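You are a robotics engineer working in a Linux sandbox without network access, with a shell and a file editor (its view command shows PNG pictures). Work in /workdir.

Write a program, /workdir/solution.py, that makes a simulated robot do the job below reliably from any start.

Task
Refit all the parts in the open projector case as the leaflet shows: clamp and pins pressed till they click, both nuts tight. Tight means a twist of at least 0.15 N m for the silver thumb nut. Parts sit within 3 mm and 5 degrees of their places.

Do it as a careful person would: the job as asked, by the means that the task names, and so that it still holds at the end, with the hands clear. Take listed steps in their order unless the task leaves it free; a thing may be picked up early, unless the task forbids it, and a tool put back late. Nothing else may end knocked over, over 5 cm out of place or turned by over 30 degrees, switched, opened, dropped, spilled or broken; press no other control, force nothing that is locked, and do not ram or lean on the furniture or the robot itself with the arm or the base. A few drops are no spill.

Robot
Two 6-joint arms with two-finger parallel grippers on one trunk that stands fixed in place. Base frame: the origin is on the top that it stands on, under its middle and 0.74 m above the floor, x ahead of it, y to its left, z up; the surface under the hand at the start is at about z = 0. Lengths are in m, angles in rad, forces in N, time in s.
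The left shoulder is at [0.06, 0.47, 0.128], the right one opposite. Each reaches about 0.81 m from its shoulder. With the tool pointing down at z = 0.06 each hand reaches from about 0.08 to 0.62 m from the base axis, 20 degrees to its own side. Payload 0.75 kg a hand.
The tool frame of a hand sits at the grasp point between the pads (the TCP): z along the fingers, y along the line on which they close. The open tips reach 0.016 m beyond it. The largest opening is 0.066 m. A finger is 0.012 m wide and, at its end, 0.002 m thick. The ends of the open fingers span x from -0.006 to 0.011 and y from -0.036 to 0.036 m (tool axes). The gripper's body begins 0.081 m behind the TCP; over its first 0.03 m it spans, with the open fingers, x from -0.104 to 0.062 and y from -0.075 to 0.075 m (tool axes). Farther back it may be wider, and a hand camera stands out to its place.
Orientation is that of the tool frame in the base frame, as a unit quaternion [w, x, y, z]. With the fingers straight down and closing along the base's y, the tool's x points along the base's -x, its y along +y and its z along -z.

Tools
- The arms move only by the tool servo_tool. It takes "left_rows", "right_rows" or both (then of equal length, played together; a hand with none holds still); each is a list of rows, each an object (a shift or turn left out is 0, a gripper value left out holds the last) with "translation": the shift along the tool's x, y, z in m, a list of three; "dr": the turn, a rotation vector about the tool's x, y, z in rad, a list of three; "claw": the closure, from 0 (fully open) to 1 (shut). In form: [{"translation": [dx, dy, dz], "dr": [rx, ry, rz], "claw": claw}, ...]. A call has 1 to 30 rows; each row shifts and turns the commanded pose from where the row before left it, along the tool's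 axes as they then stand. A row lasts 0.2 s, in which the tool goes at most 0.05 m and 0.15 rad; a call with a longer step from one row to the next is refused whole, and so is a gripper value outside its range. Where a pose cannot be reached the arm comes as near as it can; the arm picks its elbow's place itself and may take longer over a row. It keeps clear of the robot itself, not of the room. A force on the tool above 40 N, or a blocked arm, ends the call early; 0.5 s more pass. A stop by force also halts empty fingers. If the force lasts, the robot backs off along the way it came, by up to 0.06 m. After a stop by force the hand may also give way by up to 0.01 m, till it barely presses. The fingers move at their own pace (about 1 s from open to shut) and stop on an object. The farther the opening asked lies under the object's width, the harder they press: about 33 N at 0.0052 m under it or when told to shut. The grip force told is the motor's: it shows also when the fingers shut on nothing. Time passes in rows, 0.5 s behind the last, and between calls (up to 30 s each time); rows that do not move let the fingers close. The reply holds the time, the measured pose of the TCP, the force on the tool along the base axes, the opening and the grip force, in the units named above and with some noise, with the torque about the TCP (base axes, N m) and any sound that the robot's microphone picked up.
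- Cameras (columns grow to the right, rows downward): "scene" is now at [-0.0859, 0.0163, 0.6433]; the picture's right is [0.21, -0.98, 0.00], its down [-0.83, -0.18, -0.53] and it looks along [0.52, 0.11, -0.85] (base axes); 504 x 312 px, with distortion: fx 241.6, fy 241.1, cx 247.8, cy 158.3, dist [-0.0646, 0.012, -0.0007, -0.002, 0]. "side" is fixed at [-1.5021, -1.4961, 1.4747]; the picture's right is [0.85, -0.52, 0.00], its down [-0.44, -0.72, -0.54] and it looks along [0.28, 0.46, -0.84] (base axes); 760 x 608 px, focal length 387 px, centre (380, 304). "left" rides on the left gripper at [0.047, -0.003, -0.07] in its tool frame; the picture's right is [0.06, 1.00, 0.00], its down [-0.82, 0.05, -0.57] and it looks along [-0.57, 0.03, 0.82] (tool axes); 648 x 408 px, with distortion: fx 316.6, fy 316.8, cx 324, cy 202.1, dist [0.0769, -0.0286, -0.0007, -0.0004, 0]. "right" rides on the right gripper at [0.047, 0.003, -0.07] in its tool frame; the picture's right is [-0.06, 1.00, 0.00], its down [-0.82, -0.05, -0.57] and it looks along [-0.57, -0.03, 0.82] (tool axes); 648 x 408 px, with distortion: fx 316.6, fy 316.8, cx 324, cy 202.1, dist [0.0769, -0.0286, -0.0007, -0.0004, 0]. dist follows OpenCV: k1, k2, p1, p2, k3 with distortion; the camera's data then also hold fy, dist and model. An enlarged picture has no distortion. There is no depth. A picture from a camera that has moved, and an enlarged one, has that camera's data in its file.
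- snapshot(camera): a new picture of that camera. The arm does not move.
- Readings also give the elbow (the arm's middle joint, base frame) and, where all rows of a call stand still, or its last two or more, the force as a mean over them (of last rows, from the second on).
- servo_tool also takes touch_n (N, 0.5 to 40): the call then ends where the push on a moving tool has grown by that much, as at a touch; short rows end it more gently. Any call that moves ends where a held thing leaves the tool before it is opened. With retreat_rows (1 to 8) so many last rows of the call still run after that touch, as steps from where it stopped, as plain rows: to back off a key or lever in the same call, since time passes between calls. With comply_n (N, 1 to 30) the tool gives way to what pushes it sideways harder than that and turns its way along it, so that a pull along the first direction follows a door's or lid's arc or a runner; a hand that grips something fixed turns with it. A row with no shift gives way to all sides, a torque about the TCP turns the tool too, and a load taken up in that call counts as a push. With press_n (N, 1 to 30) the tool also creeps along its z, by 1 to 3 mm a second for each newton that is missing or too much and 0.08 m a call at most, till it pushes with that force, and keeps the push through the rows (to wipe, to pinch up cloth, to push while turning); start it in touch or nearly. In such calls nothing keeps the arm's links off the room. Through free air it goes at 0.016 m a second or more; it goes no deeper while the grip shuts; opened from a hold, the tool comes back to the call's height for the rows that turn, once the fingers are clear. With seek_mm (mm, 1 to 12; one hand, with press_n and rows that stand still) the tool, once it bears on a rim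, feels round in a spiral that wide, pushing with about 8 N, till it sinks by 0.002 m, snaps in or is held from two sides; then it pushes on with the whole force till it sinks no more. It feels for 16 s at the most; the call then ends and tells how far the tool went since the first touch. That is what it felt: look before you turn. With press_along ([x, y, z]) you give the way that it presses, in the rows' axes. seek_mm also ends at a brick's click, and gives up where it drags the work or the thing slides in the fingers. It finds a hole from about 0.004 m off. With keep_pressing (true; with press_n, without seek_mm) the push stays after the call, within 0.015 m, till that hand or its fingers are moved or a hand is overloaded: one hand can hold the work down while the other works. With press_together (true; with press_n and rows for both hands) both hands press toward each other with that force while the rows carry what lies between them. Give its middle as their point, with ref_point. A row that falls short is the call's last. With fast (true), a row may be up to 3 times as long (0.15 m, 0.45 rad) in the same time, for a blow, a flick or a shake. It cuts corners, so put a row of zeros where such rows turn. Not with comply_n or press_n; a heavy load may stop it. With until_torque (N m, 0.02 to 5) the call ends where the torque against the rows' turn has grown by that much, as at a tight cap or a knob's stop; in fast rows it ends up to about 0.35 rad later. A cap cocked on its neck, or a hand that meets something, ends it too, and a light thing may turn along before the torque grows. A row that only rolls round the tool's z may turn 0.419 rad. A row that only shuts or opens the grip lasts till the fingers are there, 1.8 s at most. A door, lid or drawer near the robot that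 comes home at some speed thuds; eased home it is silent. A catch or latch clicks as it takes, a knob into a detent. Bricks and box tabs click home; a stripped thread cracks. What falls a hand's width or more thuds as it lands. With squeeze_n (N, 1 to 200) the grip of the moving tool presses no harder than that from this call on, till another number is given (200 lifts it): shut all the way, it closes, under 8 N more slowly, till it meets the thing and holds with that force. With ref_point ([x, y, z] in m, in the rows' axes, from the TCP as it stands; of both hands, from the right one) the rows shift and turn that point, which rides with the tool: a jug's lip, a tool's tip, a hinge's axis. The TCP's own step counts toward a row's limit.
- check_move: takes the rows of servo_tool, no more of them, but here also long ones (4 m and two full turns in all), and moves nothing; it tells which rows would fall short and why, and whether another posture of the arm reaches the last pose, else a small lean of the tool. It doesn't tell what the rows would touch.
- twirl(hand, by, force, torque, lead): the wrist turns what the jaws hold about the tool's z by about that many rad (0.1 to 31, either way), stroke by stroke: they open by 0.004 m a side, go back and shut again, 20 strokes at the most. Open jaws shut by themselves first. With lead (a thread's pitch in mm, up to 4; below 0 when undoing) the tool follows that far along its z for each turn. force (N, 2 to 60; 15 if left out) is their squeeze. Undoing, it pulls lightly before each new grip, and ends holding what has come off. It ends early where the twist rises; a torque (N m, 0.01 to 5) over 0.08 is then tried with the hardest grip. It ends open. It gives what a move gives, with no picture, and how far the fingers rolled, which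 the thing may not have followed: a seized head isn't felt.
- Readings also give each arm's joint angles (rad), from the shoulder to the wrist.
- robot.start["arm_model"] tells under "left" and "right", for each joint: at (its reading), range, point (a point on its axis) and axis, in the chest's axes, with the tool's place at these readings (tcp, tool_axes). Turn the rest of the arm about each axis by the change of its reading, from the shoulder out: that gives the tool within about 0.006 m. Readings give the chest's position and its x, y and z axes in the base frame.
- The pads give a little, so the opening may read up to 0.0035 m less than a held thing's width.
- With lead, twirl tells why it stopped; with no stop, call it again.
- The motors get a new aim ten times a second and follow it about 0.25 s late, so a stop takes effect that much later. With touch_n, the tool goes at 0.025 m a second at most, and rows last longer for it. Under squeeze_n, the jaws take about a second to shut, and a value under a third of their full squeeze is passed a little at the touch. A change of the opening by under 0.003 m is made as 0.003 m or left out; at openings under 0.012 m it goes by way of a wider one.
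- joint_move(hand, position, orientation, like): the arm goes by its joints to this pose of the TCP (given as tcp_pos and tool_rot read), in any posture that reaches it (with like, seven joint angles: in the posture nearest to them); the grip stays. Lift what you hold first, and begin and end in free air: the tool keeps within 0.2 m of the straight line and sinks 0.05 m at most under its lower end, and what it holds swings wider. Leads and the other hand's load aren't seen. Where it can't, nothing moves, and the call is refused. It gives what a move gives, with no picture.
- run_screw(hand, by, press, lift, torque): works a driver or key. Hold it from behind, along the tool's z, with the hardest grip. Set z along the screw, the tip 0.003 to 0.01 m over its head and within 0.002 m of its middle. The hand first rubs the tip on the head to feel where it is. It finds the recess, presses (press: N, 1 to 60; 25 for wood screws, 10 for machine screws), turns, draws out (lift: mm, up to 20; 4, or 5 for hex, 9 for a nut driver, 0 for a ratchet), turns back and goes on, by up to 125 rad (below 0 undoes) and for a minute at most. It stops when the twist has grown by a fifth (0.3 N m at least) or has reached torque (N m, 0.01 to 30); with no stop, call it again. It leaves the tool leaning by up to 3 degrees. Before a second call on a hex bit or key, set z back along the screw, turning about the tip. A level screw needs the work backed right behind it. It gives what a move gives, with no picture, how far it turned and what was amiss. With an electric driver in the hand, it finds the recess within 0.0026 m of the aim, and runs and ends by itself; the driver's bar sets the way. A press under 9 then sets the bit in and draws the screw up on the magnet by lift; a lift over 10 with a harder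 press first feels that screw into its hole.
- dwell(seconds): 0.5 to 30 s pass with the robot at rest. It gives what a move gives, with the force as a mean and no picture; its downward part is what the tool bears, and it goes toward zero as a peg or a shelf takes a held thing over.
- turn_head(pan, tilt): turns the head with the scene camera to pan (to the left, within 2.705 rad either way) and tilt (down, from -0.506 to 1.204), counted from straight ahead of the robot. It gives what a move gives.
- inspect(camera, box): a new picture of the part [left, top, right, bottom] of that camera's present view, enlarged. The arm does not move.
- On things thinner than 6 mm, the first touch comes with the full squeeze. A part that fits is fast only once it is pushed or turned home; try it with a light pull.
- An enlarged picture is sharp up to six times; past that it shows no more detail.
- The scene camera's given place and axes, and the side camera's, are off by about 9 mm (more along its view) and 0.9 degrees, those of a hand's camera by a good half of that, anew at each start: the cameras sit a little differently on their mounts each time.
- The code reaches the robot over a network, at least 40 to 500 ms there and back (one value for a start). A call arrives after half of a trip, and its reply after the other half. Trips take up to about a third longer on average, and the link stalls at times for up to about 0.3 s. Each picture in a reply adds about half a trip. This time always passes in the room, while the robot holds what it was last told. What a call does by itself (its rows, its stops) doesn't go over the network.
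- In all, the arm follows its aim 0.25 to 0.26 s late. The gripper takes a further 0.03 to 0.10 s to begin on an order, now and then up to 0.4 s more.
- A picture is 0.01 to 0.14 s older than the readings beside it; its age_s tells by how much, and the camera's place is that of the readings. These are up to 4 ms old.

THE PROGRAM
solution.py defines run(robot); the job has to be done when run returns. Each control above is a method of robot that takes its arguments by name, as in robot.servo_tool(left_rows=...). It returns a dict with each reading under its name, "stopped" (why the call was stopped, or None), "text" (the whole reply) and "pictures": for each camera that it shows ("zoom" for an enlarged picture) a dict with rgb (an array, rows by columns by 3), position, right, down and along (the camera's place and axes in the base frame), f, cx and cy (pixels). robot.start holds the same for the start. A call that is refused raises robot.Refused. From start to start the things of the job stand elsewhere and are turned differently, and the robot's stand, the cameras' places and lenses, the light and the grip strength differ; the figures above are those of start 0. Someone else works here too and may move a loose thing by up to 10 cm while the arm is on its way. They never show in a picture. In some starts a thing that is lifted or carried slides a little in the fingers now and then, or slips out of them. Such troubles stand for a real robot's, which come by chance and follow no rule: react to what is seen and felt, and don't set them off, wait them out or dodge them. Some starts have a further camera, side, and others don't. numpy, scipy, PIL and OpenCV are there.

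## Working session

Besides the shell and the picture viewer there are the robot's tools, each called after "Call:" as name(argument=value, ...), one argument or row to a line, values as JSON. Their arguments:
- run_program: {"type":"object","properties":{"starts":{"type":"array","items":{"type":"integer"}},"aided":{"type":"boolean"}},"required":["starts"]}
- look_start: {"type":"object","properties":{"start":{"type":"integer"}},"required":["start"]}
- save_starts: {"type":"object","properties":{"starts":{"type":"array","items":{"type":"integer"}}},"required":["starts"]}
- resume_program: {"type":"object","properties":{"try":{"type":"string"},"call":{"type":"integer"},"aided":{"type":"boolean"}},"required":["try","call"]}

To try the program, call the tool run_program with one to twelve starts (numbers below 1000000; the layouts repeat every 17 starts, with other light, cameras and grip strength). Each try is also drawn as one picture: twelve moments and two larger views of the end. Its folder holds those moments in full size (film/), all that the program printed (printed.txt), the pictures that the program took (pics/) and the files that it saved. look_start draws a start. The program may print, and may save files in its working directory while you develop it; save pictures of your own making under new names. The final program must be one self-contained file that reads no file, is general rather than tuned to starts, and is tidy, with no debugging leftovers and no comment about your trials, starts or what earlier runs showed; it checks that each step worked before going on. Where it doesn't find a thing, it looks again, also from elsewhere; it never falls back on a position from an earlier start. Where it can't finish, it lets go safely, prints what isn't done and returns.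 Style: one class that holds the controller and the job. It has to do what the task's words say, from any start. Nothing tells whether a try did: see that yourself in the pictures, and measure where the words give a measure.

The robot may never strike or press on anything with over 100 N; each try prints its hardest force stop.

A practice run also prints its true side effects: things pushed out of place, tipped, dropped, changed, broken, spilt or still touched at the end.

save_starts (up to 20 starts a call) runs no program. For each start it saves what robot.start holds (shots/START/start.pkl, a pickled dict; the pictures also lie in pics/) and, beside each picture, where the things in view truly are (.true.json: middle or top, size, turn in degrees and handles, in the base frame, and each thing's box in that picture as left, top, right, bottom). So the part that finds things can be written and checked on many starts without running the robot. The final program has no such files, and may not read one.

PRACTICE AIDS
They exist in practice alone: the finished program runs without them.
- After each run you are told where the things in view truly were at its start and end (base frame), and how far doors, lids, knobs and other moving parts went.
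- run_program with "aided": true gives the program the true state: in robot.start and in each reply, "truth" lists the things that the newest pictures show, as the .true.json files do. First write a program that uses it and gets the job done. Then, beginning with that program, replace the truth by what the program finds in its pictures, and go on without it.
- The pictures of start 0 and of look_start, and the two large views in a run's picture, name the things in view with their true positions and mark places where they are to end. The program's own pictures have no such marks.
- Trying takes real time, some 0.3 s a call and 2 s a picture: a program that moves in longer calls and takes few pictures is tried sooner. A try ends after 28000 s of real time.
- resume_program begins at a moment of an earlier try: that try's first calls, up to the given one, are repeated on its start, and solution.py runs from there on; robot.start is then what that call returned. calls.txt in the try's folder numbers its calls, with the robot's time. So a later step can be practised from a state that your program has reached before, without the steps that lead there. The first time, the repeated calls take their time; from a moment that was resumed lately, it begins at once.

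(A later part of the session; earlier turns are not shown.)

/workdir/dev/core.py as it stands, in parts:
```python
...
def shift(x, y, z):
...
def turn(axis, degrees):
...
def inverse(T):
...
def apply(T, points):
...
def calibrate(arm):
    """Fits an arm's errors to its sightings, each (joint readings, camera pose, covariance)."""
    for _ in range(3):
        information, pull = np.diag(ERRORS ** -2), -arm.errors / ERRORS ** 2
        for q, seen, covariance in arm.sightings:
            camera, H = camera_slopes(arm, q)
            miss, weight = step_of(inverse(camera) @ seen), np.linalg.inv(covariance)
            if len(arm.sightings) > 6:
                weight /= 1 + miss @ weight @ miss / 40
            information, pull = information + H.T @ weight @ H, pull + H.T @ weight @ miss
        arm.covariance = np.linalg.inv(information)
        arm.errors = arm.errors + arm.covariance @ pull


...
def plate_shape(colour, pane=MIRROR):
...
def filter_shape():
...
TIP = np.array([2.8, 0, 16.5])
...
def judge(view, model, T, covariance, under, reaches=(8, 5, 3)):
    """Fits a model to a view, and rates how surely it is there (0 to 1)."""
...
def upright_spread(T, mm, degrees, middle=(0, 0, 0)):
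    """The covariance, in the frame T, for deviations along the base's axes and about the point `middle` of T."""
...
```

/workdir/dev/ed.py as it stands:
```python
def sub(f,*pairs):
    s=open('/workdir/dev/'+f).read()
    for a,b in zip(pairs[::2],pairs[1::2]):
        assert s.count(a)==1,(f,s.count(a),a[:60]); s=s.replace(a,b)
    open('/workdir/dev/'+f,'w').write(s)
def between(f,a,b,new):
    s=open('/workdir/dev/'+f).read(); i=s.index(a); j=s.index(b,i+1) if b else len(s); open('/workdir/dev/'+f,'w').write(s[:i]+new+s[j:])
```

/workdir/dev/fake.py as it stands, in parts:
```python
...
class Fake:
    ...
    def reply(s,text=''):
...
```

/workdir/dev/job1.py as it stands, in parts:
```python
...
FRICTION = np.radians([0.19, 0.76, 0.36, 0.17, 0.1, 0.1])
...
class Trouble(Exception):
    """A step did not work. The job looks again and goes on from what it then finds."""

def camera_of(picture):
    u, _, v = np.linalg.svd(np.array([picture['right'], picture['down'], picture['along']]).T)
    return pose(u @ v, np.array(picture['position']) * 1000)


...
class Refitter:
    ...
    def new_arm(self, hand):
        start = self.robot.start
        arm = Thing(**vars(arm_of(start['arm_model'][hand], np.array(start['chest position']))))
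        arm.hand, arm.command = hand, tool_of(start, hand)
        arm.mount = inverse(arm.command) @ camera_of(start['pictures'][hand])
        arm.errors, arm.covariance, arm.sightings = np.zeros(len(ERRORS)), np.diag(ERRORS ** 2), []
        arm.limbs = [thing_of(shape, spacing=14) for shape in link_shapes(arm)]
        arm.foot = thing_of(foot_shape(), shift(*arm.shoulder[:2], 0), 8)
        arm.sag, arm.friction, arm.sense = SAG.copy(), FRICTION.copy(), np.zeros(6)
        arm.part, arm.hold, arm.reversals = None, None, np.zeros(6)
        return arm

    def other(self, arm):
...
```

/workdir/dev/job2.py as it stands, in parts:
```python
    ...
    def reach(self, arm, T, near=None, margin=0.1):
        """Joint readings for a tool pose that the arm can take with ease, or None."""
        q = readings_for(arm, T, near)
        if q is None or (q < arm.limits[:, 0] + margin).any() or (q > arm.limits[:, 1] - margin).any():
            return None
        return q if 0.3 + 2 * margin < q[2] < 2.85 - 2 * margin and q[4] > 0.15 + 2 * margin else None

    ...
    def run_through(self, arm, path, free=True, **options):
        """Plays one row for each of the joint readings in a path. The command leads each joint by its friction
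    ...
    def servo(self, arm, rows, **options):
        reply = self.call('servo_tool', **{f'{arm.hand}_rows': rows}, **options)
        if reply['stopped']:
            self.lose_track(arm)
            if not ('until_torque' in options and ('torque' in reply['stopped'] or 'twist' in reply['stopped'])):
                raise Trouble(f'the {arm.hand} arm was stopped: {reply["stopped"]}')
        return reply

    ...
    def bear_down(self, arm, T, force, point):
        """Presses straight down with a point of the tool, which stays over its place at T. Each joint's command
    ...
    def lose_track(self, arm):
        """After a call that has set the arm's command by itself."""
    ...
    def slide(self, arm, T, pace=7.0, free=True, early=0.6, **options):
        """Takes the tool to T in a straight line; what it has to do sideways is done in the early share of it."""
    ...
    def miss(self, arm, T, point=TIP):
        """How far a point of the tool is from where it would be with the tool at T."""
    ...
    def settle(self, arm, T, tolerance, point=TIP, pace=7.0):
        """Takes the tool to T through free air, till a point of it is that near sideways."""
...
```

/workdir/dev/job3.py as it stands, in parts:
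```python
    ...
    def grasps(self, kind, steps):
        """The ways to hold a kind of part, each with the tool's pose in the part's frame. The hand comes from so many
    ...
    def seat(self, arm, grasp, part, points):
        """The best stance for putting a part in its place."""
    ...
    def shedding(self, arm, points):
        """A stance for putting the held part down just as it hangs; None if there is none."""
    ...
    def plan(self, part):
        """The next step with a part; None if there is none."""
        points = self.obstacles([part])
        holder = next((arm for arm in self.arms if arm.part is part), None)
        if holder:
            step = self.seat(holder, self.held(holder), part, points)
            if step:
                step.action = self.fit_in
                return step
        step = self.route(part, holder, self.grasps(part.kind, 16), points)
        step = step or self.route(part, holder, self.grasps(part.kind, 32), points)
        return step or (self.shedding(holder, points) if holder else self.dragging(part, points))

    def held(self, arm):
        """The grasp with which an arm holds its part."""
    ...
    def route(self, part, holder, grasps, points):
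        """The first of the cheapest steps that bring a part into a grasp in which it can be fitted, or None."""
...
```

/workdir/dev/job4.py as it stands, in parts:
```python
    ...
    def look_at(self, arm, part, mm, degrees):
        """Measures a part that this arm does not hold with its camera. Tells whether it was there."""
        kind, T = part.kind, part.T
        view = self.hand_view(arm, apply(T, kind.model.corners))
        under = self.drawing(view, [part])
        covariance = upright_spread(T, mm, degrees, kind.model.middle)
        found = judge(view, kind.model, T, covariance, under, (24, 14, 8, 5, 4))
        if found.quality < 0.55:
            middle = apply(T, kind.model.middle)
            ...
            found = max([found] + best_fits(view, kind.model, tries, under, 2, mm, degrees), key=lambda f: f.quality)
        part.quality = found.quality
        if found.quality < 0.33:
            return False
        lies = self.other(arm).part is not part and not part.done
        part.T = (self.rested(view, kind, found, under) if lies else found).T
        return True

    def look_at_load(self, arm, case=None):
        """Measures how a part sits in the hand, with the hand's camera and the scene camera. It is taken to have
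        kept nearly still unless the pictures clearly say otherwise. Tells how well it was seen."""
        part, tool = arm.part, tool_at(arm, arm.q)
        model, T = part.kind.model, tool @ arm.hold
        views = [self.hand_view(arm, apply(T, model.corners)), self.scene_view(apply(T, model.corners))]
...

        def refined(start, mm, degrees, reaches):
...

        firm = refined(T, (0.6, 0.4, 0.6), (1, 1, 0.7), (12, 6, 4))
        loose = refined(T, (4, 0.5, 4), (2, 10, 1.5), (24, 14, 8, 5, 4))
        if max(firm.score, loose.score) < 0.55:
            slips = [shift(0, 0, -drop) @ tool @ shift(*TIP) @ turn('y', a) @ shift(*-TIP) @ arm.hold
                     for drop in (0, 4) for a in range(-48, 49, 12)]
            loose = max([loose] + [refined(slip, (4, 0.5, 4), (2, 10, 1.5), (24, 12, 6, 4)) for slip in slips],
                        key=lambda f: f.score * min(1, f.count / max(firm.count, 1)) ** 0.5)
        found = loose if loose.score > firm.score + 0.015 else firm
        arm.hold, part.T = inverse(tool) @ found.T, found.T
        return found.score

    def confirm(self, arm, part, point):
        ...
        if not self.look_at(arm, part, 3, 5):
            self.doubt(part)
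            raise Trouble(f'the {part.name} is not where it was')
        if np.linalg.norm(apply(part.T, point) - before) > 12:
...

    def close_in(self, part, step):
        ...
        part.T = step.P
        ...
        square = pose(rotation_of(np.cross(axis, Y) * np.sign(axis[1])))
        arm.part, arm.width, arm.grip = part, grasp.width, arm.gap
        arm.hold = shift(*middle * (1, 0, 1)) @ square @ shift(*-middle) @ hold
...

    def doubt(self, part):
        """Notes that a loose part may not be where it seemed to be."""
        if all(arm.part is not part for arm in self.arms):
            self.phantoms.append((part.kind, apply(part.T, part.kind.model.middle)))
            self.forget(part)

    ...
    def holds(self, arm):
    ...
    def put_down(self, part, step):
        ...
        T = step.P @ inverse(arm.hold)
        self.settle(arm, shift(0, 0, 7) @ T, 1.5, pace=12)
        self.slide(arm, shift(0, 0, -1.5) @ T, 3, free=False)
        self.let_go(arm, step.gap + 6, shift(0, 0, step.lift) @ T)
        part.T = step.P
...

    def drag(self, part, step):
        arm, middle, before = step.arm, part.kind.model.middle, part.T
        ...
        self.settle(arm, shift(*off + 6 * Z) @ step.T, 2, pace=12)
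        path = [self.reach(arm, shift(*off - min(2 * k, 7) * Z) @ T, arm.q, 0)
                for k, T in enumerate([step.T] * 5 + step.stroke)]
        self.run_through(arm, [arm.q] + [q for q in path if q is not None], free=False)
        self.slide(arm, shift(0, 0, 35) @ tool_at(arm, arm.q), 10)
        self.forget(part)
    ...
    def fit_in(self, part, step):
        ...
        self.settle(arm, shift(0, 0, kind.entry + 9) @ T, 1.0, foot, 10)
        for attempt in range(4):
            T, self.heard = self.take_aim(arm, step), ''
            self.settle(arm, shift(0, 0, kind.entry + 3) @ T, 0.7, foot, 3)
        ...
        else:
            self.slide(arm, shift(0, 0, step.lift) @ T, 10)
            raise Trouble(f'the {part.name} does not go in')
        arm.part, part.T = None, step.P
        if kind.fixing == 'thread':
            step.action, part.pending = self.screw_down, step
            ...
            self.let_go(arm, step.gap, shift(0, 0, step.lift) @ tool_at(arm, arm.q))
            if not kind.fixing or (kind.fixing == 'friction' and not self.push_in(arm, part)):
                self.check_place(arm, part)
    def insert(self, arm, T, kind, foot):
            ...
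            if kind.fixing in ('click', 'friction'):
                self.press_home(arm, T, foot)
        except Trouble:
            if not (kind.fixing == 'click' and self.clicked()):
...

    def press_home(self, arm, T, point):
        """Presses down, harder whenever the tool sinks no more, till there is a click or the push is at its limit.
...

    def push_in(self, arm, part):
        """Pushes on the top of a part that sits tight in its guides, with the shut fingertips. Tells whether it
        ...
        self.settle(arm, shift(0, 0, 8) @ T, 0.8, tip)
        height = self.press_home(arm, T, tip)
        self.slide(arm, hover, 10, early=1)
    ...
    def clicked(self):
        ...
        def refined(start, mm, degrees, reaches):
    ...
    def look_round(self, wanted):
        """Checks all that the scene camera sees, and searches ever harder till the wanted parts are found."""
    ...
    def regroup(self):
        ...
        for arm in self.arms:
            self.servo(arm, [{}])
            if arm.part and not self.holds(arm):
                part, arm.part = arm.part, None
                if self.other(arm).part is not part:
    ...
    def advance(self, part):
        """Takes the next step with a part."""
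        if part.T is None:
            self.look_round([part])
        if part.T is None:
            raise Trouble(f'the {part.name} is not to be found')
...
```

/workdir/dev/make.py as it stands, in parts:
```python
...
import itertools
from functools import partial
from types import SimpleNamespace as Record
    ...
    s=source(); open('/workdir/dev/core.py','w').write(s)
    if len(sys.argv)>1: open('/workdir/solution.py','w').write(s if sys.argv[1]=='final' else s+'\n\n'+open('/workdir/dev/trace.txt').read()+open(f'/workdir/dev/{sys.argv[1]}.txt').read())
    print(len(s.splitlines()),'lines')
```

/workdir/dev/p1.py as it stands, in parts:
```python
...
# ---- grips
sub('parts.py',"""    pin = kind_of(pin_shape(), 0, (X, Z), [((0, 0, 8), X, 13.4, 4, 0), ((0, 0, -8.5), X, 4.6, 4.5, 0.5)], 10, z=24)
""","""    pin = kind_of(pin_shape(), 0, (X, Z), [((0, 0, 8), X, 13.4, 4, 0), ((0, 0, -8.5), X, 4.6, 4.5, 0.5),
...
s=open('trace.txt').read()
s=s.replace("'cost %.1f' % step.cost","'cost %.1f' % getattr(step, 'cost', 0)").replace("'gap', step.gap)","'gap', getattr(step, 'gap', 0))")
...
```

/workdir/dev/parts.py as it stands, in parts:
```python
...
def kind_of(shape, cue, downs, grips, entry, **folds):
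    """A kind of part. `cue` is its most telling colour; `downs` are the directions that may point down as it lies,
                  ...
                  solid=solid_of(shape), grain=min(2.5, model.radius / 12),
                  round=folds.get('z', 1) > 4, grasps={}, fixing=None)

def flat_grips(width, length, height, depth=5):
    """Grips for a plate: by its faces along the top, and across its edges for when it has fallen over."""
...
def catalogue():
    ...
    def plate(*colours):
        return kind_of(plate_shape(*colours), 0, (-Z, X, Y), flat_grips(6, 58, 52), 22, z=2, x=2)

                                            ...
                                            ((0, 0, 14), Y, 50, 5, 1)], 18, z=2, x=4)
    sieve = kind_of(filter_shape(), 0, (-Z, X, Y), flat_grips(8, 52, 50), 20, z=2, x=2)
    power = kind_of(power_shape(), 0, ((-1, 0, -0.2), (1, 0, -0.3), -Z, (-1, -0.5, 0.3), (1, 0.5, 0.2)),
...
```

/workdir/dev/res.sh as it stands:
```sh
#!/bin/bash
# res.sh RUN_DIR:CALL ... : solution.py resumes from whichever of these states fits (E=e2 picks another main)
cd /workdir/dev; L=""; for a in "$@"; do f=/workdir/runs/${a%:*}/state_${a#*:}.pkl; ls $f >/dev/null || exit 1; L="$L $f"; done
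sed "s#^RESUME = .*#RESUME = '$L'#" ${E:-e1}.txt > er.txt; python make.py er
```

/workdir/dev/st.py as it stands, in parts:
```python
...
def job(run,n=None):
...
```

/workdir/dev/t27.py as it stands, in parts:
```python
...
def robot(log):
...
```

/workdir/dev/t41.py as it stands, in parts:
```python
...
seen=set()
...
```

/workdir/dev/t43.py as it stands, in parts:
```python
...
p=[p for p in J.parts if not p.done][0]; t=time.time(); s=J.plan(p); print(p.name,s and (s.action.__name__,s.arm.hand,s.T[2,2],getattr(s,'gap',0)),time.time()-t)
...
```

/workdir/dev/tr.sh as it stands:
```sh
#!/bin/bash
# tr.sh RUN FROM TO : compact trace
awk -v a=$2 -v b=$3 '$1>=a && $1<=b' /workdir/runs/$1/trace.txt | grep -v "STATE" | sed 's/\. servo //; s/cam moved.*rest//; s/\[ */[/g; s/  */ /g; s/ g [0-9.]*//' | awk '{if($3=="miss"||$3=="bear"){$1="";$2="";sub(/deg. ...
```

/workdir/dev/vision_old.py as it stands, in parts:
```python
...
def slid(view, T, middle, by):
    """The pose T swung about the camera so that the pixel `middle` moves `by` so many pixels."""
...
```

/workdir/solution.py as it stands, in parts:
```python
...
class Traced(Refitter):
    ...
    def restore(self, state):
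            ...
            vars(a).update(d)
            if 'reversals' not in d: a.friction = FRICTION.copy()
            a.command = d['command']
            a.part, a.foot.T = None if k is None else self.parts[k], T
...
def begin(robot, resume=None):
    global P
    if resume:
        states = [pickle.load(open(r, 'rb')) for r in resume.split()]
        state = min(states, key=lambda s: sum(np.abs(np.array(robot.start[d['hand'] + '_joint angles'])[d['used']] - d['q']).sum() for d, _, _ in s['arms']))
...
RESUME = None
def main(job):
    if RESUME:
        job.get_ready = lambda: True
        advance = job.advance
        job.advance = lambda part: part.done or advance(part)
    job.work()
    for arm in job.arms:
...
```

View /workdir/v/a.png

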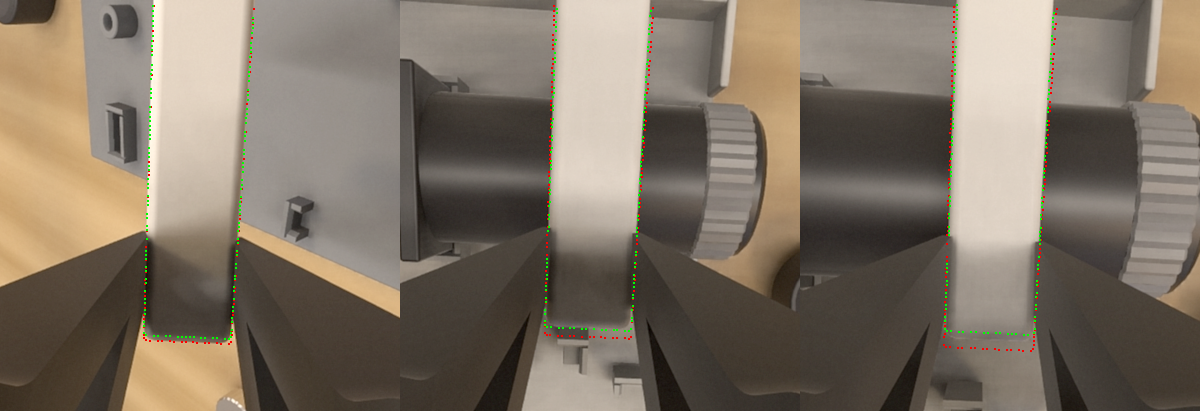

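```bash
cd /workdir/dev; cat > /tmp/e.py <<'EOF'
from ed import *
sub('job2.py', "return q if 0.3 + 2 * margin < q[2] < 2.85 - 2 * margin and q[4] > 0.15 + 2 * margin else None",
 "return q if q[2] > 0.3 + 2 * margin and q[4] > 0.15 + 2 * margin else None",
"""                raise Trouble(f'the {arm.hand} arm was stopped: {reply["stopped"]}')""",
"""                trouble = Overload if 'passed its limit' in reply['stopped'] else Trouble
                raise trouble(f'the {arm.hand} arm was stopped: {reply["stopped"]}')""")
sub('job1.py', '''def camera_of(picture):''', '''class Overload(Trouble):
    """An arm was stopped by the force on its tool."""


def camera_of(picture):''',
"arm.part, arm.hold, arm.reversals = None, None, np.zeros(6)", "arm.part, arm.hold, arm.mishaps, arm.reversals = None, None, 0, np.zeros(6)")
sub('parts.py', "return kind_of(plate_shape(*colours), 0, (-Z, X, Y), flat_grips(6, 58, 52), 22, z=2, x=2)",
 "return kind_of(plate_shape(*colours), 0, (-Z, X), flat_grips(6, 58, 52), 22, z=2, x=2)",
 "sieve = kind_of(filter_shape(), 0, (-Z, X, Y),", "sieve = kind_of(filter_shape(), 0, (-Z, X),",
 "round=folds.get('z', 1) > 4, grasps={}, fixing=None)", "round=folds.get('z', 1) > 4, oblong=folds == {'z': 2, 'x': 2}, grasps={}, fixing=None)")
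sub('job3.py', """        if holder:
            step = self.seat(""", """        if holder and holder.mishaps > 1:
            return self.shedding(holder, points)
        if holder:
            step = self.seat(""")
sub('job4.py',
"""        part.quality = found.quality
        if found.quality < 0.33:
            return False
        lies = self.other(arm).part is not part and not part.done
""", """        lies = self.other(arm).part is not part and not part.done
        if lies and kind.oblong and abs(T[2, 0]) > 0.9:
            across = found.T @ shift(*kind.model.middle) @ turn('x', 90) @ shift(*-kind.model.middle)
            found = max(found, judge(view, kind.model, across, upright_spread(across, mm, degrees, kind.model.middle),
                                     under, (24, 14, 8, 5, 4)), key=lambda f: f.quality)
        part.quality = found.quality
        if found.quality < 0.33:
            return False
""",
"""It is taken to have
        kept nearly still unless the pictures clearly say otherwise. Tells how well it was seen.\"\"\"""",
"""It is taken to have
        kept still, or else to have slid without turning, unless the pictures clearly say otherwise.\"\"\"""",
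"""        loose = refined(T, (4, 0.5, 4), (2, 10, 1.5), (24, 14, 8, 5, 4))
        if max(firm.score, loose.score) < 0.55:
            slips = [shift(0, 0, -drop) @ tool @ shift(*TIP) @ turn('y', a) @ shift(*-TIP) @ arm.hold
                     for drop in (0, 4) for a in range(-48, 49, 12)]
            loose = max([loose] + [refined(slip, (4, 0.5, 4), (2, 10, 1.5), (24, 12, 6, 4)) for slip in slips],
                        key=lambda f: f.score * min(1, f.count / max(firm.count, 1)) ** 0.5)
        found = loose if loose.score > firm.score + 0.015 else firm
        arm.hold, part.T = inverse(tool) @ found.T, found.T
        return found.score
""", """        slid = max((refined(shift(0, 0, -drop) @ T, (2.5, 0.5, 2.5), (1, 1.2, 0.7), (24, 14, 8, 5, 4))
                    for drop in (1, 5)), key=lambda f: f.score)
        turned = refined(T, (4, 0.5, 4), (2, 10, 1.5), (24, 14, 8, 5, 4))
        for angles in (range(-48, 49, 12), range(60, 301, 15)):
            if max(firm.score, slid.score, turned.score) < (0.55 if 0 in angles else 0.45):
                slips = [shift(0, 0, -drop) @ tool @ shift(*TIP) @ turn('y', a) @ shift(*-TIP) @ arm.hold
                         for drop in (0, 4) for a in angles]
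                turned = max([turned] + [refined(slip, (4, 0.5, 4), (2, 10, 1.5), (24, 12, 6, 4)) for slip in slips],
                             key=lambda f: f.score * min(1, f.count / max(firm.count, 1)) ** 0.5)
        found = max((firm, 0), (slid, 0.015), (turned, 0.05), key=lambda pair: pair[0].score - pair[1])[0]
        arm.hold, part.T = inverse(tool) @ found.T, found.T
        return found.score
""",
"arm.part, arm.width, arm.grip = part, grasp.width, arm.gap", "arm.part, arm.width, arm.grip, arm.mishaps = part, grasp.width, arm.gap, 0",
"""        self.settle(arm, shift(0, 0, 7) @ T, 1.5, pace=12)
        self.slide(arm, shift(0, 0, -1.5) @ T, 3, free=False)
""", """        if arm.mishaps:
            self.settle(arm, shift(0, 0, 30) @ T, 1.5, pace=12)
            self.touch_down(arm, T)
        else:
            self.settle(arm, shift(0, 0, 7) @ T, 1.5, pace=12)
            self.slide(arm, shift(0, 0, -1.5) @ T, 3, free=False)
""",
"""    def drag(self, part, step):""", """    def touch_down(self, arm, T):
        \"\"\"Lowers the tool over T in short steps till it sinks no more.\"\"\"
        heights = [np.inf] * 3
        while len(heights) < 30 and not heights[-3] - heights[-1] < 1.5:
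            heights.append(-self.miss(arm, T)[2])
            self.slide(arm, shift(0, 0, heights[-1] - 4) @ T, 4, free=False)

    def drag(self, part, step):""",
"""        path = [self.reach(arm, shift(*off - min(2 * k, 7) * Z) @ T, arm.q, 0)
                for k, T in enumerate([step.T] * 5 + step.stroke)]
        self.run_through(arm, [arm.q] + [q for q in path if q is not None], free=False)
""", """        path = [self.reach(arm, shift(*off) @ T, arm.q, 0) for T in [step.T] * 7 + step.stroke]
        self.run_through(arm, [arm.q] + [q for q in path if q is not None], free=False,
                         press_n=4, press_along=(-step.T[2, :3]).tolist())
        self.lose_track(arm)
""",
"""        for attempt in range(4):
            T, self.heard""", """        for _ in range(3):
            T, self.heard""",
"""            self.slide(arm, shift(0, 0, step.lift) @ T, 10)
            raise Trouble(f'the {part.name} does not go in')
        arm.part, part.T = None, step.P
""", """            arm.mishaps += 1
            self.slide(arm, shift(0, 0, step.lift) @ T, 10)
            raise Trouble(f'the {part.name} does not go in')
        arm.part, part.T, home = None, step.P, -2 < self.miss(arm, T, foot)[2] < 3
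""",
"(kind.fixing == 'friction' and not self.push_in(arm, part))", "(kind.fixing == 'friction' and not home and not self.push_in(arm, part))",
"                self.press_home(arm, T, foot)\n", "                self.press_home(arm, T, foot, kind)\n",
"height = self.press_home(arm, T, tip)", "height = self.press_home(arm, T, tip, part.kind)",
"""            self.servo(arm, [{}])
            if arm.part and not self.holds(arm):""", """            self.servo(arm, [{}])
            arm.mishaps += 1
            if arm.part and not self.holds(arm):""",
"""        if part.T is None:
            self.look_round([part])
""", """        if part.done:
            return True
        if part.T is None:
            self.look_round([part])
""",
"""            self.doubt(part)
            raise Trouble(f'there is no way""", """            self.doubt(part, part.quality < 0.5)
            raise Trouble(f'there is no way""",
"""    def doubt(self, part):
        \"\"\"Notes that a loose part may not be where it seemed to be.\"\"\"
        if all(arm.part is not part for arm in self.arms):
            self.phantoms.append((part.kind, apply(part.T, part.kind.model.middle)))
""", """    def doubt(self, part, strongly=True):
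        \"\"\"Notes that a loose part may not be where it seemed to be.\"\"\"
        if all(arm.part is not part for arm in self.arms):
            self.phantoms += [(part.kind, apply(part.T, part.kind.model.middle))] * bool(strongly)
""")
between('job4.py', "    def press_home(", "    def push_in(", '''    def press_home(self, arm, T, point, kind):
        """Presses down, harder whenever the tool sinks no more, till there is a click or the push is at its limit.
        Gives how high the tool then stands above T."""
        force, push, height = 6, 0, -self.miss(arm, T, point)[2]
        with suppress(Overload):
            while force < 34 and height > -6 and not self.clicked() \\
                    and push < (33 if kind.fixing == 'click' or height > 1.5 else 22):
                push = self.bear_down(arm, T, force, point)[f'{arm.hand}_ft_force'][2]
                before, height = height, -self.miss(arm, T, point)[2]
                force += (4 if push < 20 else 2) * (before - height < 0.8)
            self.bear_down(arm, T, 0, point)
        return -self.miss(arm, T, point)[2]

''')
sub('make.py', "from functools import partial", "from contextlib import suppress\nfrom functools import partial")
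sub('trace.txt', "            if 'reversals' not in d: a.friction = FRICTION.copy()\n", "")
EOF
PYTHONPATH=. python /tmp/e.py && python make.py && cat t41.py t43.py
```

```text
2441 lines
from st import *
import sys
J=job('020_start15',1051); a=J.arms[1]; J.walls=[]
pts=np.zeros((0,3),np.float32)
seen=set()
for p in J.parts:
    k=p.kind
    if k in seen or p.name in('blue lens','red glass','green panel','yellow lens','mirror','filter'): continue
    seen.add(k); line=p.name[:12].ljust(12)
    for r in (640,680,710,740,760):
        s=''
        for yaw in range(0,180,15):
            rest=shift(*-apply(k.rests[0],k.model.middle)*(1,1,0))@k.rests[0]
            T=shift(a.shoulder[0]+r*np.cos(.5),a.shoulder[1]+r*np.sin(.5),0)@turn('z',yaw+28.6)@rest
            ok=any(J.stance(a,g,[T@S for S in k.symmetries],pts,True) for g in J.grasps(k,32))
            s+='#' if ok else '.'
        line+=f' {r}:{s}'
    print(line,flush=True)
from st import *
import time
J=job('020_start15',1051); a=J.arms[1]; J.walls=[]
p=[p for p in J.parts if not p.done][0]; t=time.time(); s=J.plan(p); print(p.name,s and (s.action.__name__,s.arm.hand,s.T[2,2],getattr(s,'gap',0)),time.time()-t)
pts=np.array([[0,0,500]],np.float32)
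for p in [J.parts[i] for i in (6,9,11,12,14,15,17)]:
    k=p.kind; line=p.name[:12].ljust(12); t=time.time()
    for r in (740,760,775):
        s=''
        for yaw in range(0,180,30):
            rest=shift(*-apply(k.rests[0],k.model.middle)*(1,1,0))@k.rests[0]
            p.T=shift(a.shoulder[0]+r*np.cos(.5),a.shoulder[1]+r*np.sin(.5),0)@turn('z',yaw+28.6)@rest
            st=J.dragging(p,pts); s+='#' if st else '.'
        line+=f' {r}:{s}'
    print(line,'%.1f'%(time.time()-t),flush=True)
```

```bash
cd /workdir/dev; export OMP_NUM_THREADS=1 OPENBLAS_NUM_THREADS=1; cat > /tmp/e.py <<'EOF'
from ed import *
between('job3.py', "        if holder and holder.mishaps > 1:", "        step = self.route(part, holder, self.grasps(part.kind, 16)", '''        if holder:
            step = self.shedding(holder, points) if holder.mishaps > 1 else None
            if step:
                return step
            step = self.seat(holder, self.held(holder), part, points)
            if step:
                step.action = self.fit_in
                return step
''')
sub('trace.txt', "    if resume:\n", "    if resume and robot.start['time_s'] > 1:\n")
sub('e1.txt', """    if RESUME:
        job.get_ready = lambda: True
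        advance = job.advance
        job.advance = lambda part: part.done or advance(part)
""", """    if P.n:
        job.get_ready = lambda: True
""")
EOF
PYTHONPATH=. python /tmp/e.py; python make.py; (timeout 500 python t41.py &) ; python - <<'EOF'
from st import *
J=job('026_start5',214); p=[p for p in J.parts if not p.done][0]; s=J.plan(p); print(p.name, s and (s.action.__name__, s.arm.hand, s.cost))
EOF
timeout 400 python t43.py; sleep 20; ./res.sh 026_start7:1000 026_start8:537
```

```text
2442 lines
funnel       640:############ 680:############ 710:###.#####.## 740:.....#.#..## 760:...........#
red glass ('pick_up', 'left', np.float64(2.099315839300225))
lamp block   640:############ 680:############ 710:###.#####.## 740:.#...#.#...# 760:............
lens barrel  640:..#########. 680:....#####... 710:.....###.... 740:............ 760:............
clamp        640:############ 680:############ 710:###.#####.## 740:............ 760:............
fan          640:############ 680:############ 710:###.#####.## 740:.#..#####..# 760:.....#.#....
power board  640:#####...#### 680:####.....### 710:###.......## 740:#..........# 760:............
first speake 640:############ 680:############ 710:############ 740:############ 760:............
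main board   640:############ 680:############ 710:###.#####.## 740:.#...#.#...# 760:............
first pin    640:############ 680:############ 710:###.#####..# 740:.#...###.... 760:............
cover        640:############ 680:############ 710:###.#####.## 740:##...#.#...# 760:.#.........#
first nut    640:############ 680:############ 710:############ 740:############ 760:............
second pin ('drag', 'right', np.float64(-0.766044443118978), 0) 9.387969970703125
lens barrel  740:###### 760:###### 775:...... 17.5
fan          740:###### 760:###### 775:...... 6.5
power board  740:###### 760:###### 775:...... 16.2
first speake 740:###### 760:###### 775:...... 6.3
main board   740:###### 760:###### 775:...... 10.2
first pin    740:###### 760:###### 775:...... 4.7
cover        740:###### 760:###### 775:...... 12.9
2442 lines
```

Call:
resume_program(
  try="026_start7",
  call=1000,
  aided=true,
)

```text
start 7: the program ran to its end; ended at 2296 s after 698 calls; force stops 0; side effects: none; picture: runs/027_start7/film.png
truly, at the start (base frame, m): open projector case middle [0.368, 0.262, 0.038], turned -88.0 degrees; blue fresnel lens middle [0.247, 0.514, 0.034], turned -89.0 degrees; red heat glass middle [0.245, 0.602, 0.034], turned -89.0 degrees; green picture panel middle [0.247, 0.47, 0.034], turned -89.0 degrees; yellow fresnel lens middle [0.246, 0.558, 0.034], turned -89.0 degrees; orange folding mirror middle [0.333, 0.515, 0.034], turned -89.0 degrees; white air filter middle [0.331, 0.603, 0.033], turned -89.0 degrees; cooling fan middle [0.599, 0.578, 0.025], turned -178.0 degrees; brown power board middle [0.467, 0.586, 0.01], turned 14.0 degrees; finned lamp block middle [0.145, 0.627, 0.025], turned 11.0 degrees; light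 funnel middle [0.603, 0.665, 0.024], turned 149.0 degrees; lens barrel middle [0.266, 0.015, 0.035], turned -162.0 degrees; optics cover middle [0.432, -0.018, 0.01], turned -91.0 degrees; green main board middle [0.647, 0.012, 0.009], turned 57.0 degrees; round speaker middle [0.608, -0.113, 0.012], turned -159.0 degrees; round speaker middle [0.463, -0.135, 0.012], turned -14.0 degrees
truly, at the end (base frame, m): open projector case middle [0.368, 0.262, 0.038], turned -88.0 degrees; blue fresnel lens middle [0.422, 0.309, 0.034], turned -87.0 degrees; red heat glass middle [0.423, 0.285, 0.034], turned -87.0 degrees; green picture panel middle [0.423, 0.261, 0.034], turned -87.0 degrees; yellow fresnel lens middle [0.425, 0.237, 0.034], turned -88.0 degrees; orange folding mirror middle [0.428, 0.164, 0.034], turned -43.0 degrees; white air filter middle [0.345, 0.406, 0.033], turned -88.0 degrees; cooling fan middle [0.346, 0.372, 0.033], turned -88.0 degrees; brown power board middle [0.275, 0.262, 0.034], turned -178.0 degrees; finned lamp block middle [0.418, 0.397, 0.033], turned -88.0 degrees; light funnel middle [0.419, 0.351, 0.032], turned -88.0 degrees; lens barrel middle [0.301, 0.158, 0.035], turned -87.0 degrees; optics cover middle [0.432, -0.018, 0.01], turned -91.0 degrees; green main board middle [0.649, 0.013, 0.009], turned 57.0 degrees; round speaker middle [0.28, 0.336, 0.02], turned -122.0 degrees; round speaker middle [0.278, 0.388, 0.02], turned 156.0 degrees
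Not fitted: main board, first pin, second pin, cover, first nut, second nut.
```

Call:
run_program(
  starts=[8,9,10,2,5],
  aided=true,
)

```text
start 8: the program ran to its end; ended at 1052 s after 764 calls; force stops 3, the hardest at 50 N; side effects: none; picture: runs/028_start8/film.png
truly, at the start (base frame, m): open projector case middle [0.38, 0.131, 0.038], turned 2.0 degrees; blue fresnel lens middle [0.238, 0.447, 0.034], turned -93.0 degrees; red heat glass middle [0.242, 0.535, 0.034], turned -93.0 degrees; green picture panel middle [0.235, 0.403, 0.034], turned -93.0 degrees; yellow fresnel lens middle [0.24, 0.491, 0.034], turned -93.0 degrees; orange folding mirror middle [0.324, 0.442, 0.034], turned -93.0 degrees; white air filter middle [0.328, 0.53, 0.033], turned -93.0 degrees; cooling fan middle [0.119, 0.324, 0.025], turned 82.0 degrees; brown power board middle [0.509, 0.567, 0.01], turned -66.0 degrees; finned lamp block middle [0.442, 0.388, 0.025], turned -29.0 degrees; light funnel middle [0.377, 0.303, 0.024], turned -114.0 degrees; lens barrel middle [0.437, -0.21, 0.024], turned 90.0 degrees; optics cover middle [0.586, -0.149, 0.01], turned -9.0 degrees; green main board middle [0.523, -0.308, 0.009], turned 163.0 degrees; round speaker middle [0.448, -0.035, 0.012], turned 4.0 degrees; round speaker middle [0.267, -0.277, 0.012], turned 43.0 degrees
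truly, at the end (base frame, m): open projector case middle [0.246, 0.202, 0.046], turned 21.0 degrees; blue fresnel lens middle [0.184, 0.236, 0.044], turned -159.0 degrees; red heat glass middle [0.206, 0.245, 0.043], turned -159.0 degrees; green picture panel middle [0.228, 0.253, 0.042], turned -159.0 degrees; yellow fresnel lens middle [0.251, 0.262, 0.04], turned -159.0 degrees; orange folding mirror middle [0.318, 0.29, 0.036], turned 67.0 degrees; white air filter middle [0.325, 0.53, 0.033], turned -93.0 degrees; cooling fan middle [0.117, 0.337, 0.025], turned 99.0 degrees; brown power board middle [0.509, 0.567, 0.01], turned -66.0 degrees; finned lamp block middle [0.102, 0.204, 0.048], turned 22.0 degrees; light funnel middle [0.145, 0.221, 0.044], turned 21.0 degrees; lens barrel middle [0.365, 0.172, 0.037], turned 22.0 degrees; optics cover middle [0.586, -0.149, 0.01], turned -9.0 degrees; green main board middle [0.523, -0.308, 0.009], turned 163.0 degrees; round speaker middle [0.448, -0.035, 0.012], turned 4.0 degrees; round speaker middle [0.267, -0.277, 0.012], turned 43.0 degrees
Not fitted: clamp, fan, filter, power board, first speaker, second speaker, main board, first pin, second pin, cover, first nut, second nut.

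start 9: the program ran to its end; ended at 1126 s after 779 calls; force stops 0; side effects: le power is still touched; picture: runs/028_start9/film.png
truly, at the start (base frame, m): open projector case middle [0.26, 0.157, 0.038], turned -179.0 degrees; blue fresnel lens middle [0.201, 0.416, 0.034], turned -112.0 degrees; red heat glass middle [0.233, 0.497, 0.034], turned -112.0 degrees; green picture panel middle [0.184, 0.375, 0.034], turned -112.0 degrees; yellow fresnel lens middle [0.217, 0.457, 0.034], turned -112.0 degrees; orange folding mirror middle [0.281, 0.384, 0.034], turned -112.0 degrees; white air filter middle [0.313, 0.466, 0.033], turned -112.0 degrees; cooling fan middle [0.467, 0.29, 0.025], turned -159.0 degrees; brown power board middle [0.644, 0.465, 0.01], turned -62.0 degrees; finned lamp block middle [0.455, 0.365, 0.025], turned -120.0 degrees; light funnel middle [0.529, 0.368, 0.024], turned -174.0 degrees; lens barrel middle [0.223, -0.093, 0.029], turned 98.0 degrees; optics cover middle [0.528, -0.182, 0.01], turned -104.0 degrees; green main board middle [0.488, 0.03, 0.009], turned 133.0 degrees; round speaker middle [0.36, -0.327, 0.012], turned 29.0 degrees; round speaker middle [0.417, -0.174, 0.012], turned -179.0 degrees
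truly, at the end (base frame, m): open projector case middle [0.26, 0.157, 0.038], turned -179.0 degrees; blue fresnel lens middle [0.306, 0.102, 0.034], turned -178.0 degrees; red heat glass middle [0.281, 0.102, 0.034], turned 1.0 degrees; green picture panel middle [0.257, 0.101, 0.034], turned 1.0 degrees; yellow fresnel lens middle [0.234, 0.101, 0.034], turned -179.0 degrees; orange folding mirror middle [0.16, 0.1, 0.034], turned -134.0 degrees; white air filter middle [0.404, 0.177, 0.033], turned -179.0 degrees; cooling fan middle [0.371, 0.177, 0.033], turned -180.0 degrees; brown power board middle [0.639, 0.469, 0.046], turned -69.0 degrees; finned lamp block middle [0.393, 0.105, 0.033], turned -179.0 degrees; light funnel middle [0.348, 0.103, 0.032], turned -179.0 degrees; lens barrel middle [0.158, 0.226, 0.035], turned -179.0 degrees; optics cover middle [0.528, -0.182, 0.01], turned -104.0 degrees; green main board middle [0.488, 0.03, 0.009], turned 133.0 degrees; round speaker middle [0.36, -0.327, 0.012], turned 29.0 degrees; round speaker middle [0.417, -0.174, 0.012], turned -179.0 degrees
Not fitted: power board, first speaker, second speaker, main board, first pin, second pin, cover, first nut, second nut.

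start 10: the program ran to its end; ended at 1936 s after 1433 calls; force stops 0; side effects: none; picture: runs/028_start10/film.png
truly, at the start (base frame, m): open projector case middle [0.324, 0.231, 0.038], turned -92.0 degrees; blue fresnel lens middle [0.248, 0.514, 0.034], turned -93.0 degrees; red heat glass middle [0.252, 0.602, 0.034], turned -93.0 degrees; green picture panel middle [0.246, 0.47, 0.034], turned -93.0 degrees; yellow fresnel lens middle [0.25, 0.558, 0.034], turned -93.0 degrees; orange folding mirror middle [0.334, 0.51, 0.034], turned -93.0 degrees; white air filter middle [0.338, 0.598, 0.033], turned -93.0 degrees; cooling fan middle [0.492, 0.282, 0.025], turned 48.0 degrees; brown power board middle [0.113, 0.34, 0.01], turned 27.0 degrees; finned lamp block middle [0.542, 0.569, 0.025], turned -43.0 degrees; light funnel middle [0.534, 0.482, 0.024], turned 112.0 degrees; lens barrel middle [0.273, -0.02, 0.032], turned 154.0 degrees; optics cover middle [0.461, -0.124, 0.01], turned 19.0 degrees; green main board middle [0.382, -0.262, 0.009], turned 86.0 degrees; round speaker middle [0.529, 0.013, 0.012], turned 177.0 degrees; round speaker middle [0.505, -0.31, 0.012], turned -38.0 degrees
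truly, at the end (base frame, m): open projector case middle [0.324, 0.231, 0.038], turned -92.0 degrees; blue fresnel lens middle [0.381, 0.273, 0.034], turned -92.0 degrees; red heat glass middle [0.38, 0.249, 0.034], turned 88.0 degrees; green picture panel middle [0.379, 0.225, 0.034], turned -93.0 degrees; yellow fresnel lens middle [0.378, 0.201, 0.034], turned -92.0 degrees; orange folding mirror middle [0.375, 0.128, 0.034], turned -47.0 degrees; white air filter middle [0.312, 0.376, 0.033], turned -92.0 degrees; cooling fan middle [0.31, 0.343, 0.033], turned 88.0 degrees; brown power board middle [0.23, 0.24, 0.034], turned 178.0 degrees; finned lamp block middle [0.384, 0.361, 0.033], turned -92.0 degrees; light funnel middle [0.382, 0.315, 0.032], turned -93.0 degrees; lens barrel middle [0.248, 0.133, 0.035], turned -92.0 degrees; optics cover middle [0.381, 0.237, 0.07], turned 88.0 degrees; green main board middle [0.279, 0.237, 0.037], turned -92.0 degrees; round speaker middle [0.243, 0.312, 0.02], turned -47.0 degrees; round speaker middle [0.245, 0.365, 0.02], turned 54.0 degrees
All parts are fitted.

start 2: the program ran to its end; ended at 2386 s after 1543 calls; force stops 0; side effects: none; picture: runs/028_start2/film.png
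truly, at the start (base frame, m): open projector case middle [0.411, 0.267, 0.038], turned 83.0 degrees; blue fresnel lens middle [0.223, 0.533, 0.034], turned -93.0 degrees; red heat glass middle [0.228, 0.621, 0.034], turned -93.0 degrees; green picture panel middle [0.221, 0.489, 0.034], turned -93.0 degrees; yellow fresnel lens middle [0.226, 0.577, 0.034], turned -93.0 degrees; orange folding mirror middle [0.309, 0.529, 0.034], turned -93.0 degrees; white air filter middle [0.314, 0.617, 0.033], turned -93.0 degrees; cooling fan middle [0.184, 0.347, 0.025], turned -179.0 degrees; brown power board middle [0.095, 0.614, 0.01], turned 77.0 degrees; finned lamp block middle [0.55, 0.581, 0.025], turned 79.0 degrees; light funnel middle [0.492, 0.492, 0.024], turned 134.0 degrees; lens barrel middle [0.423, 0.043, 0.024], turned -87.0 degrees; optics cover middle [0.151, 0.19, 0.01], turned 80.0 degrees; green main board middle [0.425, -0.202, 0.009], turned 110.0 degrees; round speaker middle [0.654, -0.032, 0.012], turned -156.0 degrees; round speaker middle [0.455, -0.106, 0.012], turned -80.0 degrees
truly, at the end (base frame, m): open projector case middle [0.41, 0.268, 0.038], turned 83.0 degrees; blue fresnel lens middle [0.35, 0.23, 0.034], turned -97.0 degrees; red heat glass middle [0.353, 0.253, 0.034], turned -97.0 degrees; yellow fresnel lens middle [0.358, 0.301, 0.034], turned -97.0 degrees; orange folding mirror middle [0.368, 0.374, 0.034], turned 128.0 degrees; white air filter middle [0.41, 0.122, 0.033], turned -97.0 degrees; cooling fan middle [0.414, 0.154, 0.033], turned -97.0 degrees; brown power board middle [0.503, 0.251, 0.034], turned -7.0 degrees; finned lamp block middle [0.339, 0.143, 0.033], turned 83.0 degrees; light funnel middle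 [0.344, 0.188, 0.032], turned 83.0 degrees; lens barrel middle [0.492, 0.359, 0.035], turned 83.0 degrees; optics cover middle [0.353, 0.266, 0.07], turned 83.0 degrees; green main board middle [0.455, 0.257, 0.037], turned 83.0 degrees; round speaker middle [0.485, 0.18, 0.02], turned 17.0 degrees; round speaker middle [0.479, 0.127, 0.02], turned 69.0 degrees; white lens clamp middle [0.496, 0.358, 0.039], turned 83.0 degrees
All parts are fitted.

start 5: the program ran to its end; ended at 1958 s after 1252 calls; force stops 0; side effects: none; picture: runs/028_start5/film.png
truly, at the start (base frame, m): open projector case middle [0.261, 0.17, 0.038], turned 26.0 degrees; blue fresnel lens middle [0.216, 0.463, 0.034], turned -76.0 degrees; red heat glass middle [0.194, 0.548, 0.034], turned -76.0 degrees; green picture panel middle [0.227, 0.42, 0.034], turned -76.0 degrees; yellow fresnel lens middle [0.205, 0.505, 0.034], turned -76.0 degrees; orange folding mirror middle [0.299, 0.484, 0.034], turned -75.0 degrees; white air filter middle [0.277, 0.569, 0.033], turned -76.0 degrees; cooling fan middle [0.498, 0.262, 0.025], turned -14.0 degrees; brown power board middle [0.494, 0.516, 0.01], turned -2.0 degrees; finned lamp block middle [0.4, 0.471, 0.025], turned 12.0 degrees; light funnel middle [0.416, 0.569, 0.024], turned 77.0 degrees; lens barrel middle [0.277, -0.068, 0.035], turned -90.0 degrees; optics cover middle [0.601, -0.138, 0.01], turned -111.0 degrees; green main board middle [0.234, -0.328, 0.009], turned -125.0 degrees; round speaker middle [0.46, -0.247, 0.012], turned 22.0 degrees; round speaker middle [0.598, -0.266, 0.012], turned -61.0 degrees
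truly, at the end (base frame, m): open projector case middle [0.26, 0.17, 0.038], turned 27.0 degrees; blue fresnel lens middle [0.195, 0.2, 0.034], turned -153.0 degrees; red heat glass middle [0.217, 0.21, 0.034], turned -153.0 degrees; green picture panel middle [0.238, 0.221, 0.034], turned -153.0 degrees; yellow fresnel lens middle [0.26, 0.231, 0.034], turned -154.0 degrees; orange folding mirror middle [0.325, 0.264, 0.034], turned 72.0 degrees; white air filter middle [0.139, 0.09, 0.033], turned 26.0 degrees; cooling fan middle [0.167, 0.104, 0.033], turned 27.0 degrees; brown power board middle [0.298, 0.085, 0.034], turned -63.0 degrees; finned lamp block middle [0.116, 0.16, 0.033], turned 26.0 degrees; light funnel middle [0.157, 0.18, 0.032], turned 27.0 degrees; lens barrel middle [0.382, 0.151, 0.035], turned 26.0 degrees; optics cover middle [0.228, 0.215, 0.07], turned -154.0 degrees; green main board middle [0.276, 0.127, 0.037], turned 26.0 degrees; round speaker middle [0.181, 0.035, 0.02], turned 81.0 degrees; round speaker middle [0.228, 0.059, 0.02], turned 144.0 degrees
All parts are fitted.
```

```bash
cd /workdir/dev; ./sum.sh 028 | cut -c1-900; ./tr.sh 027_start7 1000 1016 200
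```

```text
== 028_start10
 134:pL [139 TROUBLE the lamp block is not where it was] [141 LOOK ROUND, missing ['lamp block']] [160 LOOKED ROUND, missing []] 161:pL 177:fL -> lamp block  0.82, 0.24, 0.15
 704:pR 721:dR 731:pL [737 TROUBLE the first speaker is not where it was] [739 LOOK ROUND, missing ['first speaker']] [758 LOOKED ROUND, missing []] 759:pL 774:fL -> first speaker  0.65, 0.29, 0.25
 | end ['1433', '1936']
== 028_start2
 [90 LOOK ROUND, missing ['power board', 'second pin']] [140 LOOKED ROUND, missing []] 141:pL 155:fL -> funnel  0.87, 0.05, 1.33
 704:pR [710 TROUBLE the power board is not where it was] [712 LOOK ROUND, missing ['power board']] [742 LOOKED ROUND, missing []] 743:pR [746 TROUBLE the power board is not where it was] [748 LOOK ROUND, missing ['power board']] [775 LOOKED ROUND, missing []] 776:pL 791:dL 803:pR 820:hL 844:fL -> power board  0.66, 0.33, 0.7
 [1403 CASE MOVED [0.3 0.8 0. ] [ 0. 0. -0.1]] 1403:pR 1420:dR 1433:pL 1451:fL -> second nut  1, 0, 0
 | end ['1543', '2386']
== 028_start5
 | end ['1252', '1958']
== 028_start8
 505:pR 522:hL 543:fL [577 TROUBLE the left arm cannot go on in a line] 581:fL 588:hR [592 TROUBLE the clamp has turned in the fingers] 595:dL [615 LOOK ROUND, missing ['clamp']] [634 LOOKED ROUND, missing []] 635:NONE [635 TROUBLE there is no way to bring the clamp to its place] [637 LOOK ROUND, missing ['clamp']] [654 LOOKED ROUND, missing []] 655:pR [659 TROUBLE the clamp has moved] 662:pR 675:hL [677 TROUBLE the right arm was stopped: stopped in row 5 (right hand): the force on the tool passed its limit a] 681:hL [683 TROUBLE the right arm was stopped: stopped in row 5 (right hand): the force on the tool passed its limit a] 687:dR [691 TROUBLE the right arm cannot go on in a line] 694:dR [710 LOOK ROUND, missing ['clamp']]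 [729 CASE MOVED [-160.1 100.3 0. ] [0. 0. 6.9]] [729 LOOKED ROUND, missing []] [730 CASE MOVED [5.3 2. 0. ] [ 0. 0. -0.3]] 730:pR [747 CASE MOVED [-1.8 -1.1 0. ] [
== 028_start9
 [92 LOOK ROUND, missing ['green panel']] [179 LOOKED ROUND, missing ['green panel']] 180:pL [194 TROUBLE the fingers did not get the funnel] [196 LOOK ROUND, missing ['funnel', 'green panel']] [215 LOOKED ROUND, missing []] 216:pL 230:fL -> funnel  0.88, 0.41, 0.47
 728:pL 743:dL [744 TROUBLE the left arm finds no free way] 747:dL [748 TROUBLE the left arm finds no free way] 751:dL [752 TROUBLE the left arm finds no free way] 755:dL [756 TROUBLE the left arm finds no free way] 759:dL [760 TROUBLE the left arm finds no free way] 763:dL [764 TROUBLE the left arm finds no free way] 767:dL [768 TROUBLE the left arm finds no free way] 771:dL [772 TROUBLE the left arm finds no free way] [773 TROUBLE the left arm finds no free way] [776 TROUBLE the left arm finds no free way] [779 TROUBLE the left arm finds no free way] | end ['779', '1126']

1001  PLAN main board ('drag', 'right', 'cost 0.0', 'tilt 49', 'gap', 0) 5s
1002  . joint l [283.7 334.5 80.6] F [1.7 -0.9 0.9] gap 43.3
1003  l 13 [296.9 416. 300.8] F [0.6 0.1 -3.3] gap 43.3
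1004  r 1 [281.3 -458. 304. ] F [0.5 0. 0.5] gap 40.6
1005  . joint r [281.2 -458. 304.1] F [2.1 0.6 1.7] gap 40.6
1006  r 23 [629. 16.4 64.9] F [4.1 3.7 1.7] gap 40.6
1007  look main board True 0.51 [0.4 -0.3 -0.3] [-0.1 0.2 -0.6]
1008  r 1 [628.1 16.5 59.9] F [5.3 5. 1. ] gap 0.0
1009  r 4 [629.3 18.6 48.2] F [1.8 1.3 2.5] gap 0.0 |  miss [0.7 -0.6 -1.7] 
1010  r 29 {'press_n': 4, 'press_along': [0.754709580222772, -0.0, 0.6560590289905073]} [602.2 48.4 24.9] F [-1.3 -6.7 4.4] gap 0.0
1011  r 6 [579.4 68.3 42.8] F [9.9 12.4 -2.7] gap 0.0 |  miss [24.1 -20.5 17.4] 
1011  LOOK ROUND, missing ['main board']
1012  . joint r [579.3 67.6 39.8] F [1.6 1.6 0.7] gap 0.0
1013  r 24 [284.1 -455.8 303.4] F [4.1 0.9 1.5] gap 0.0
```

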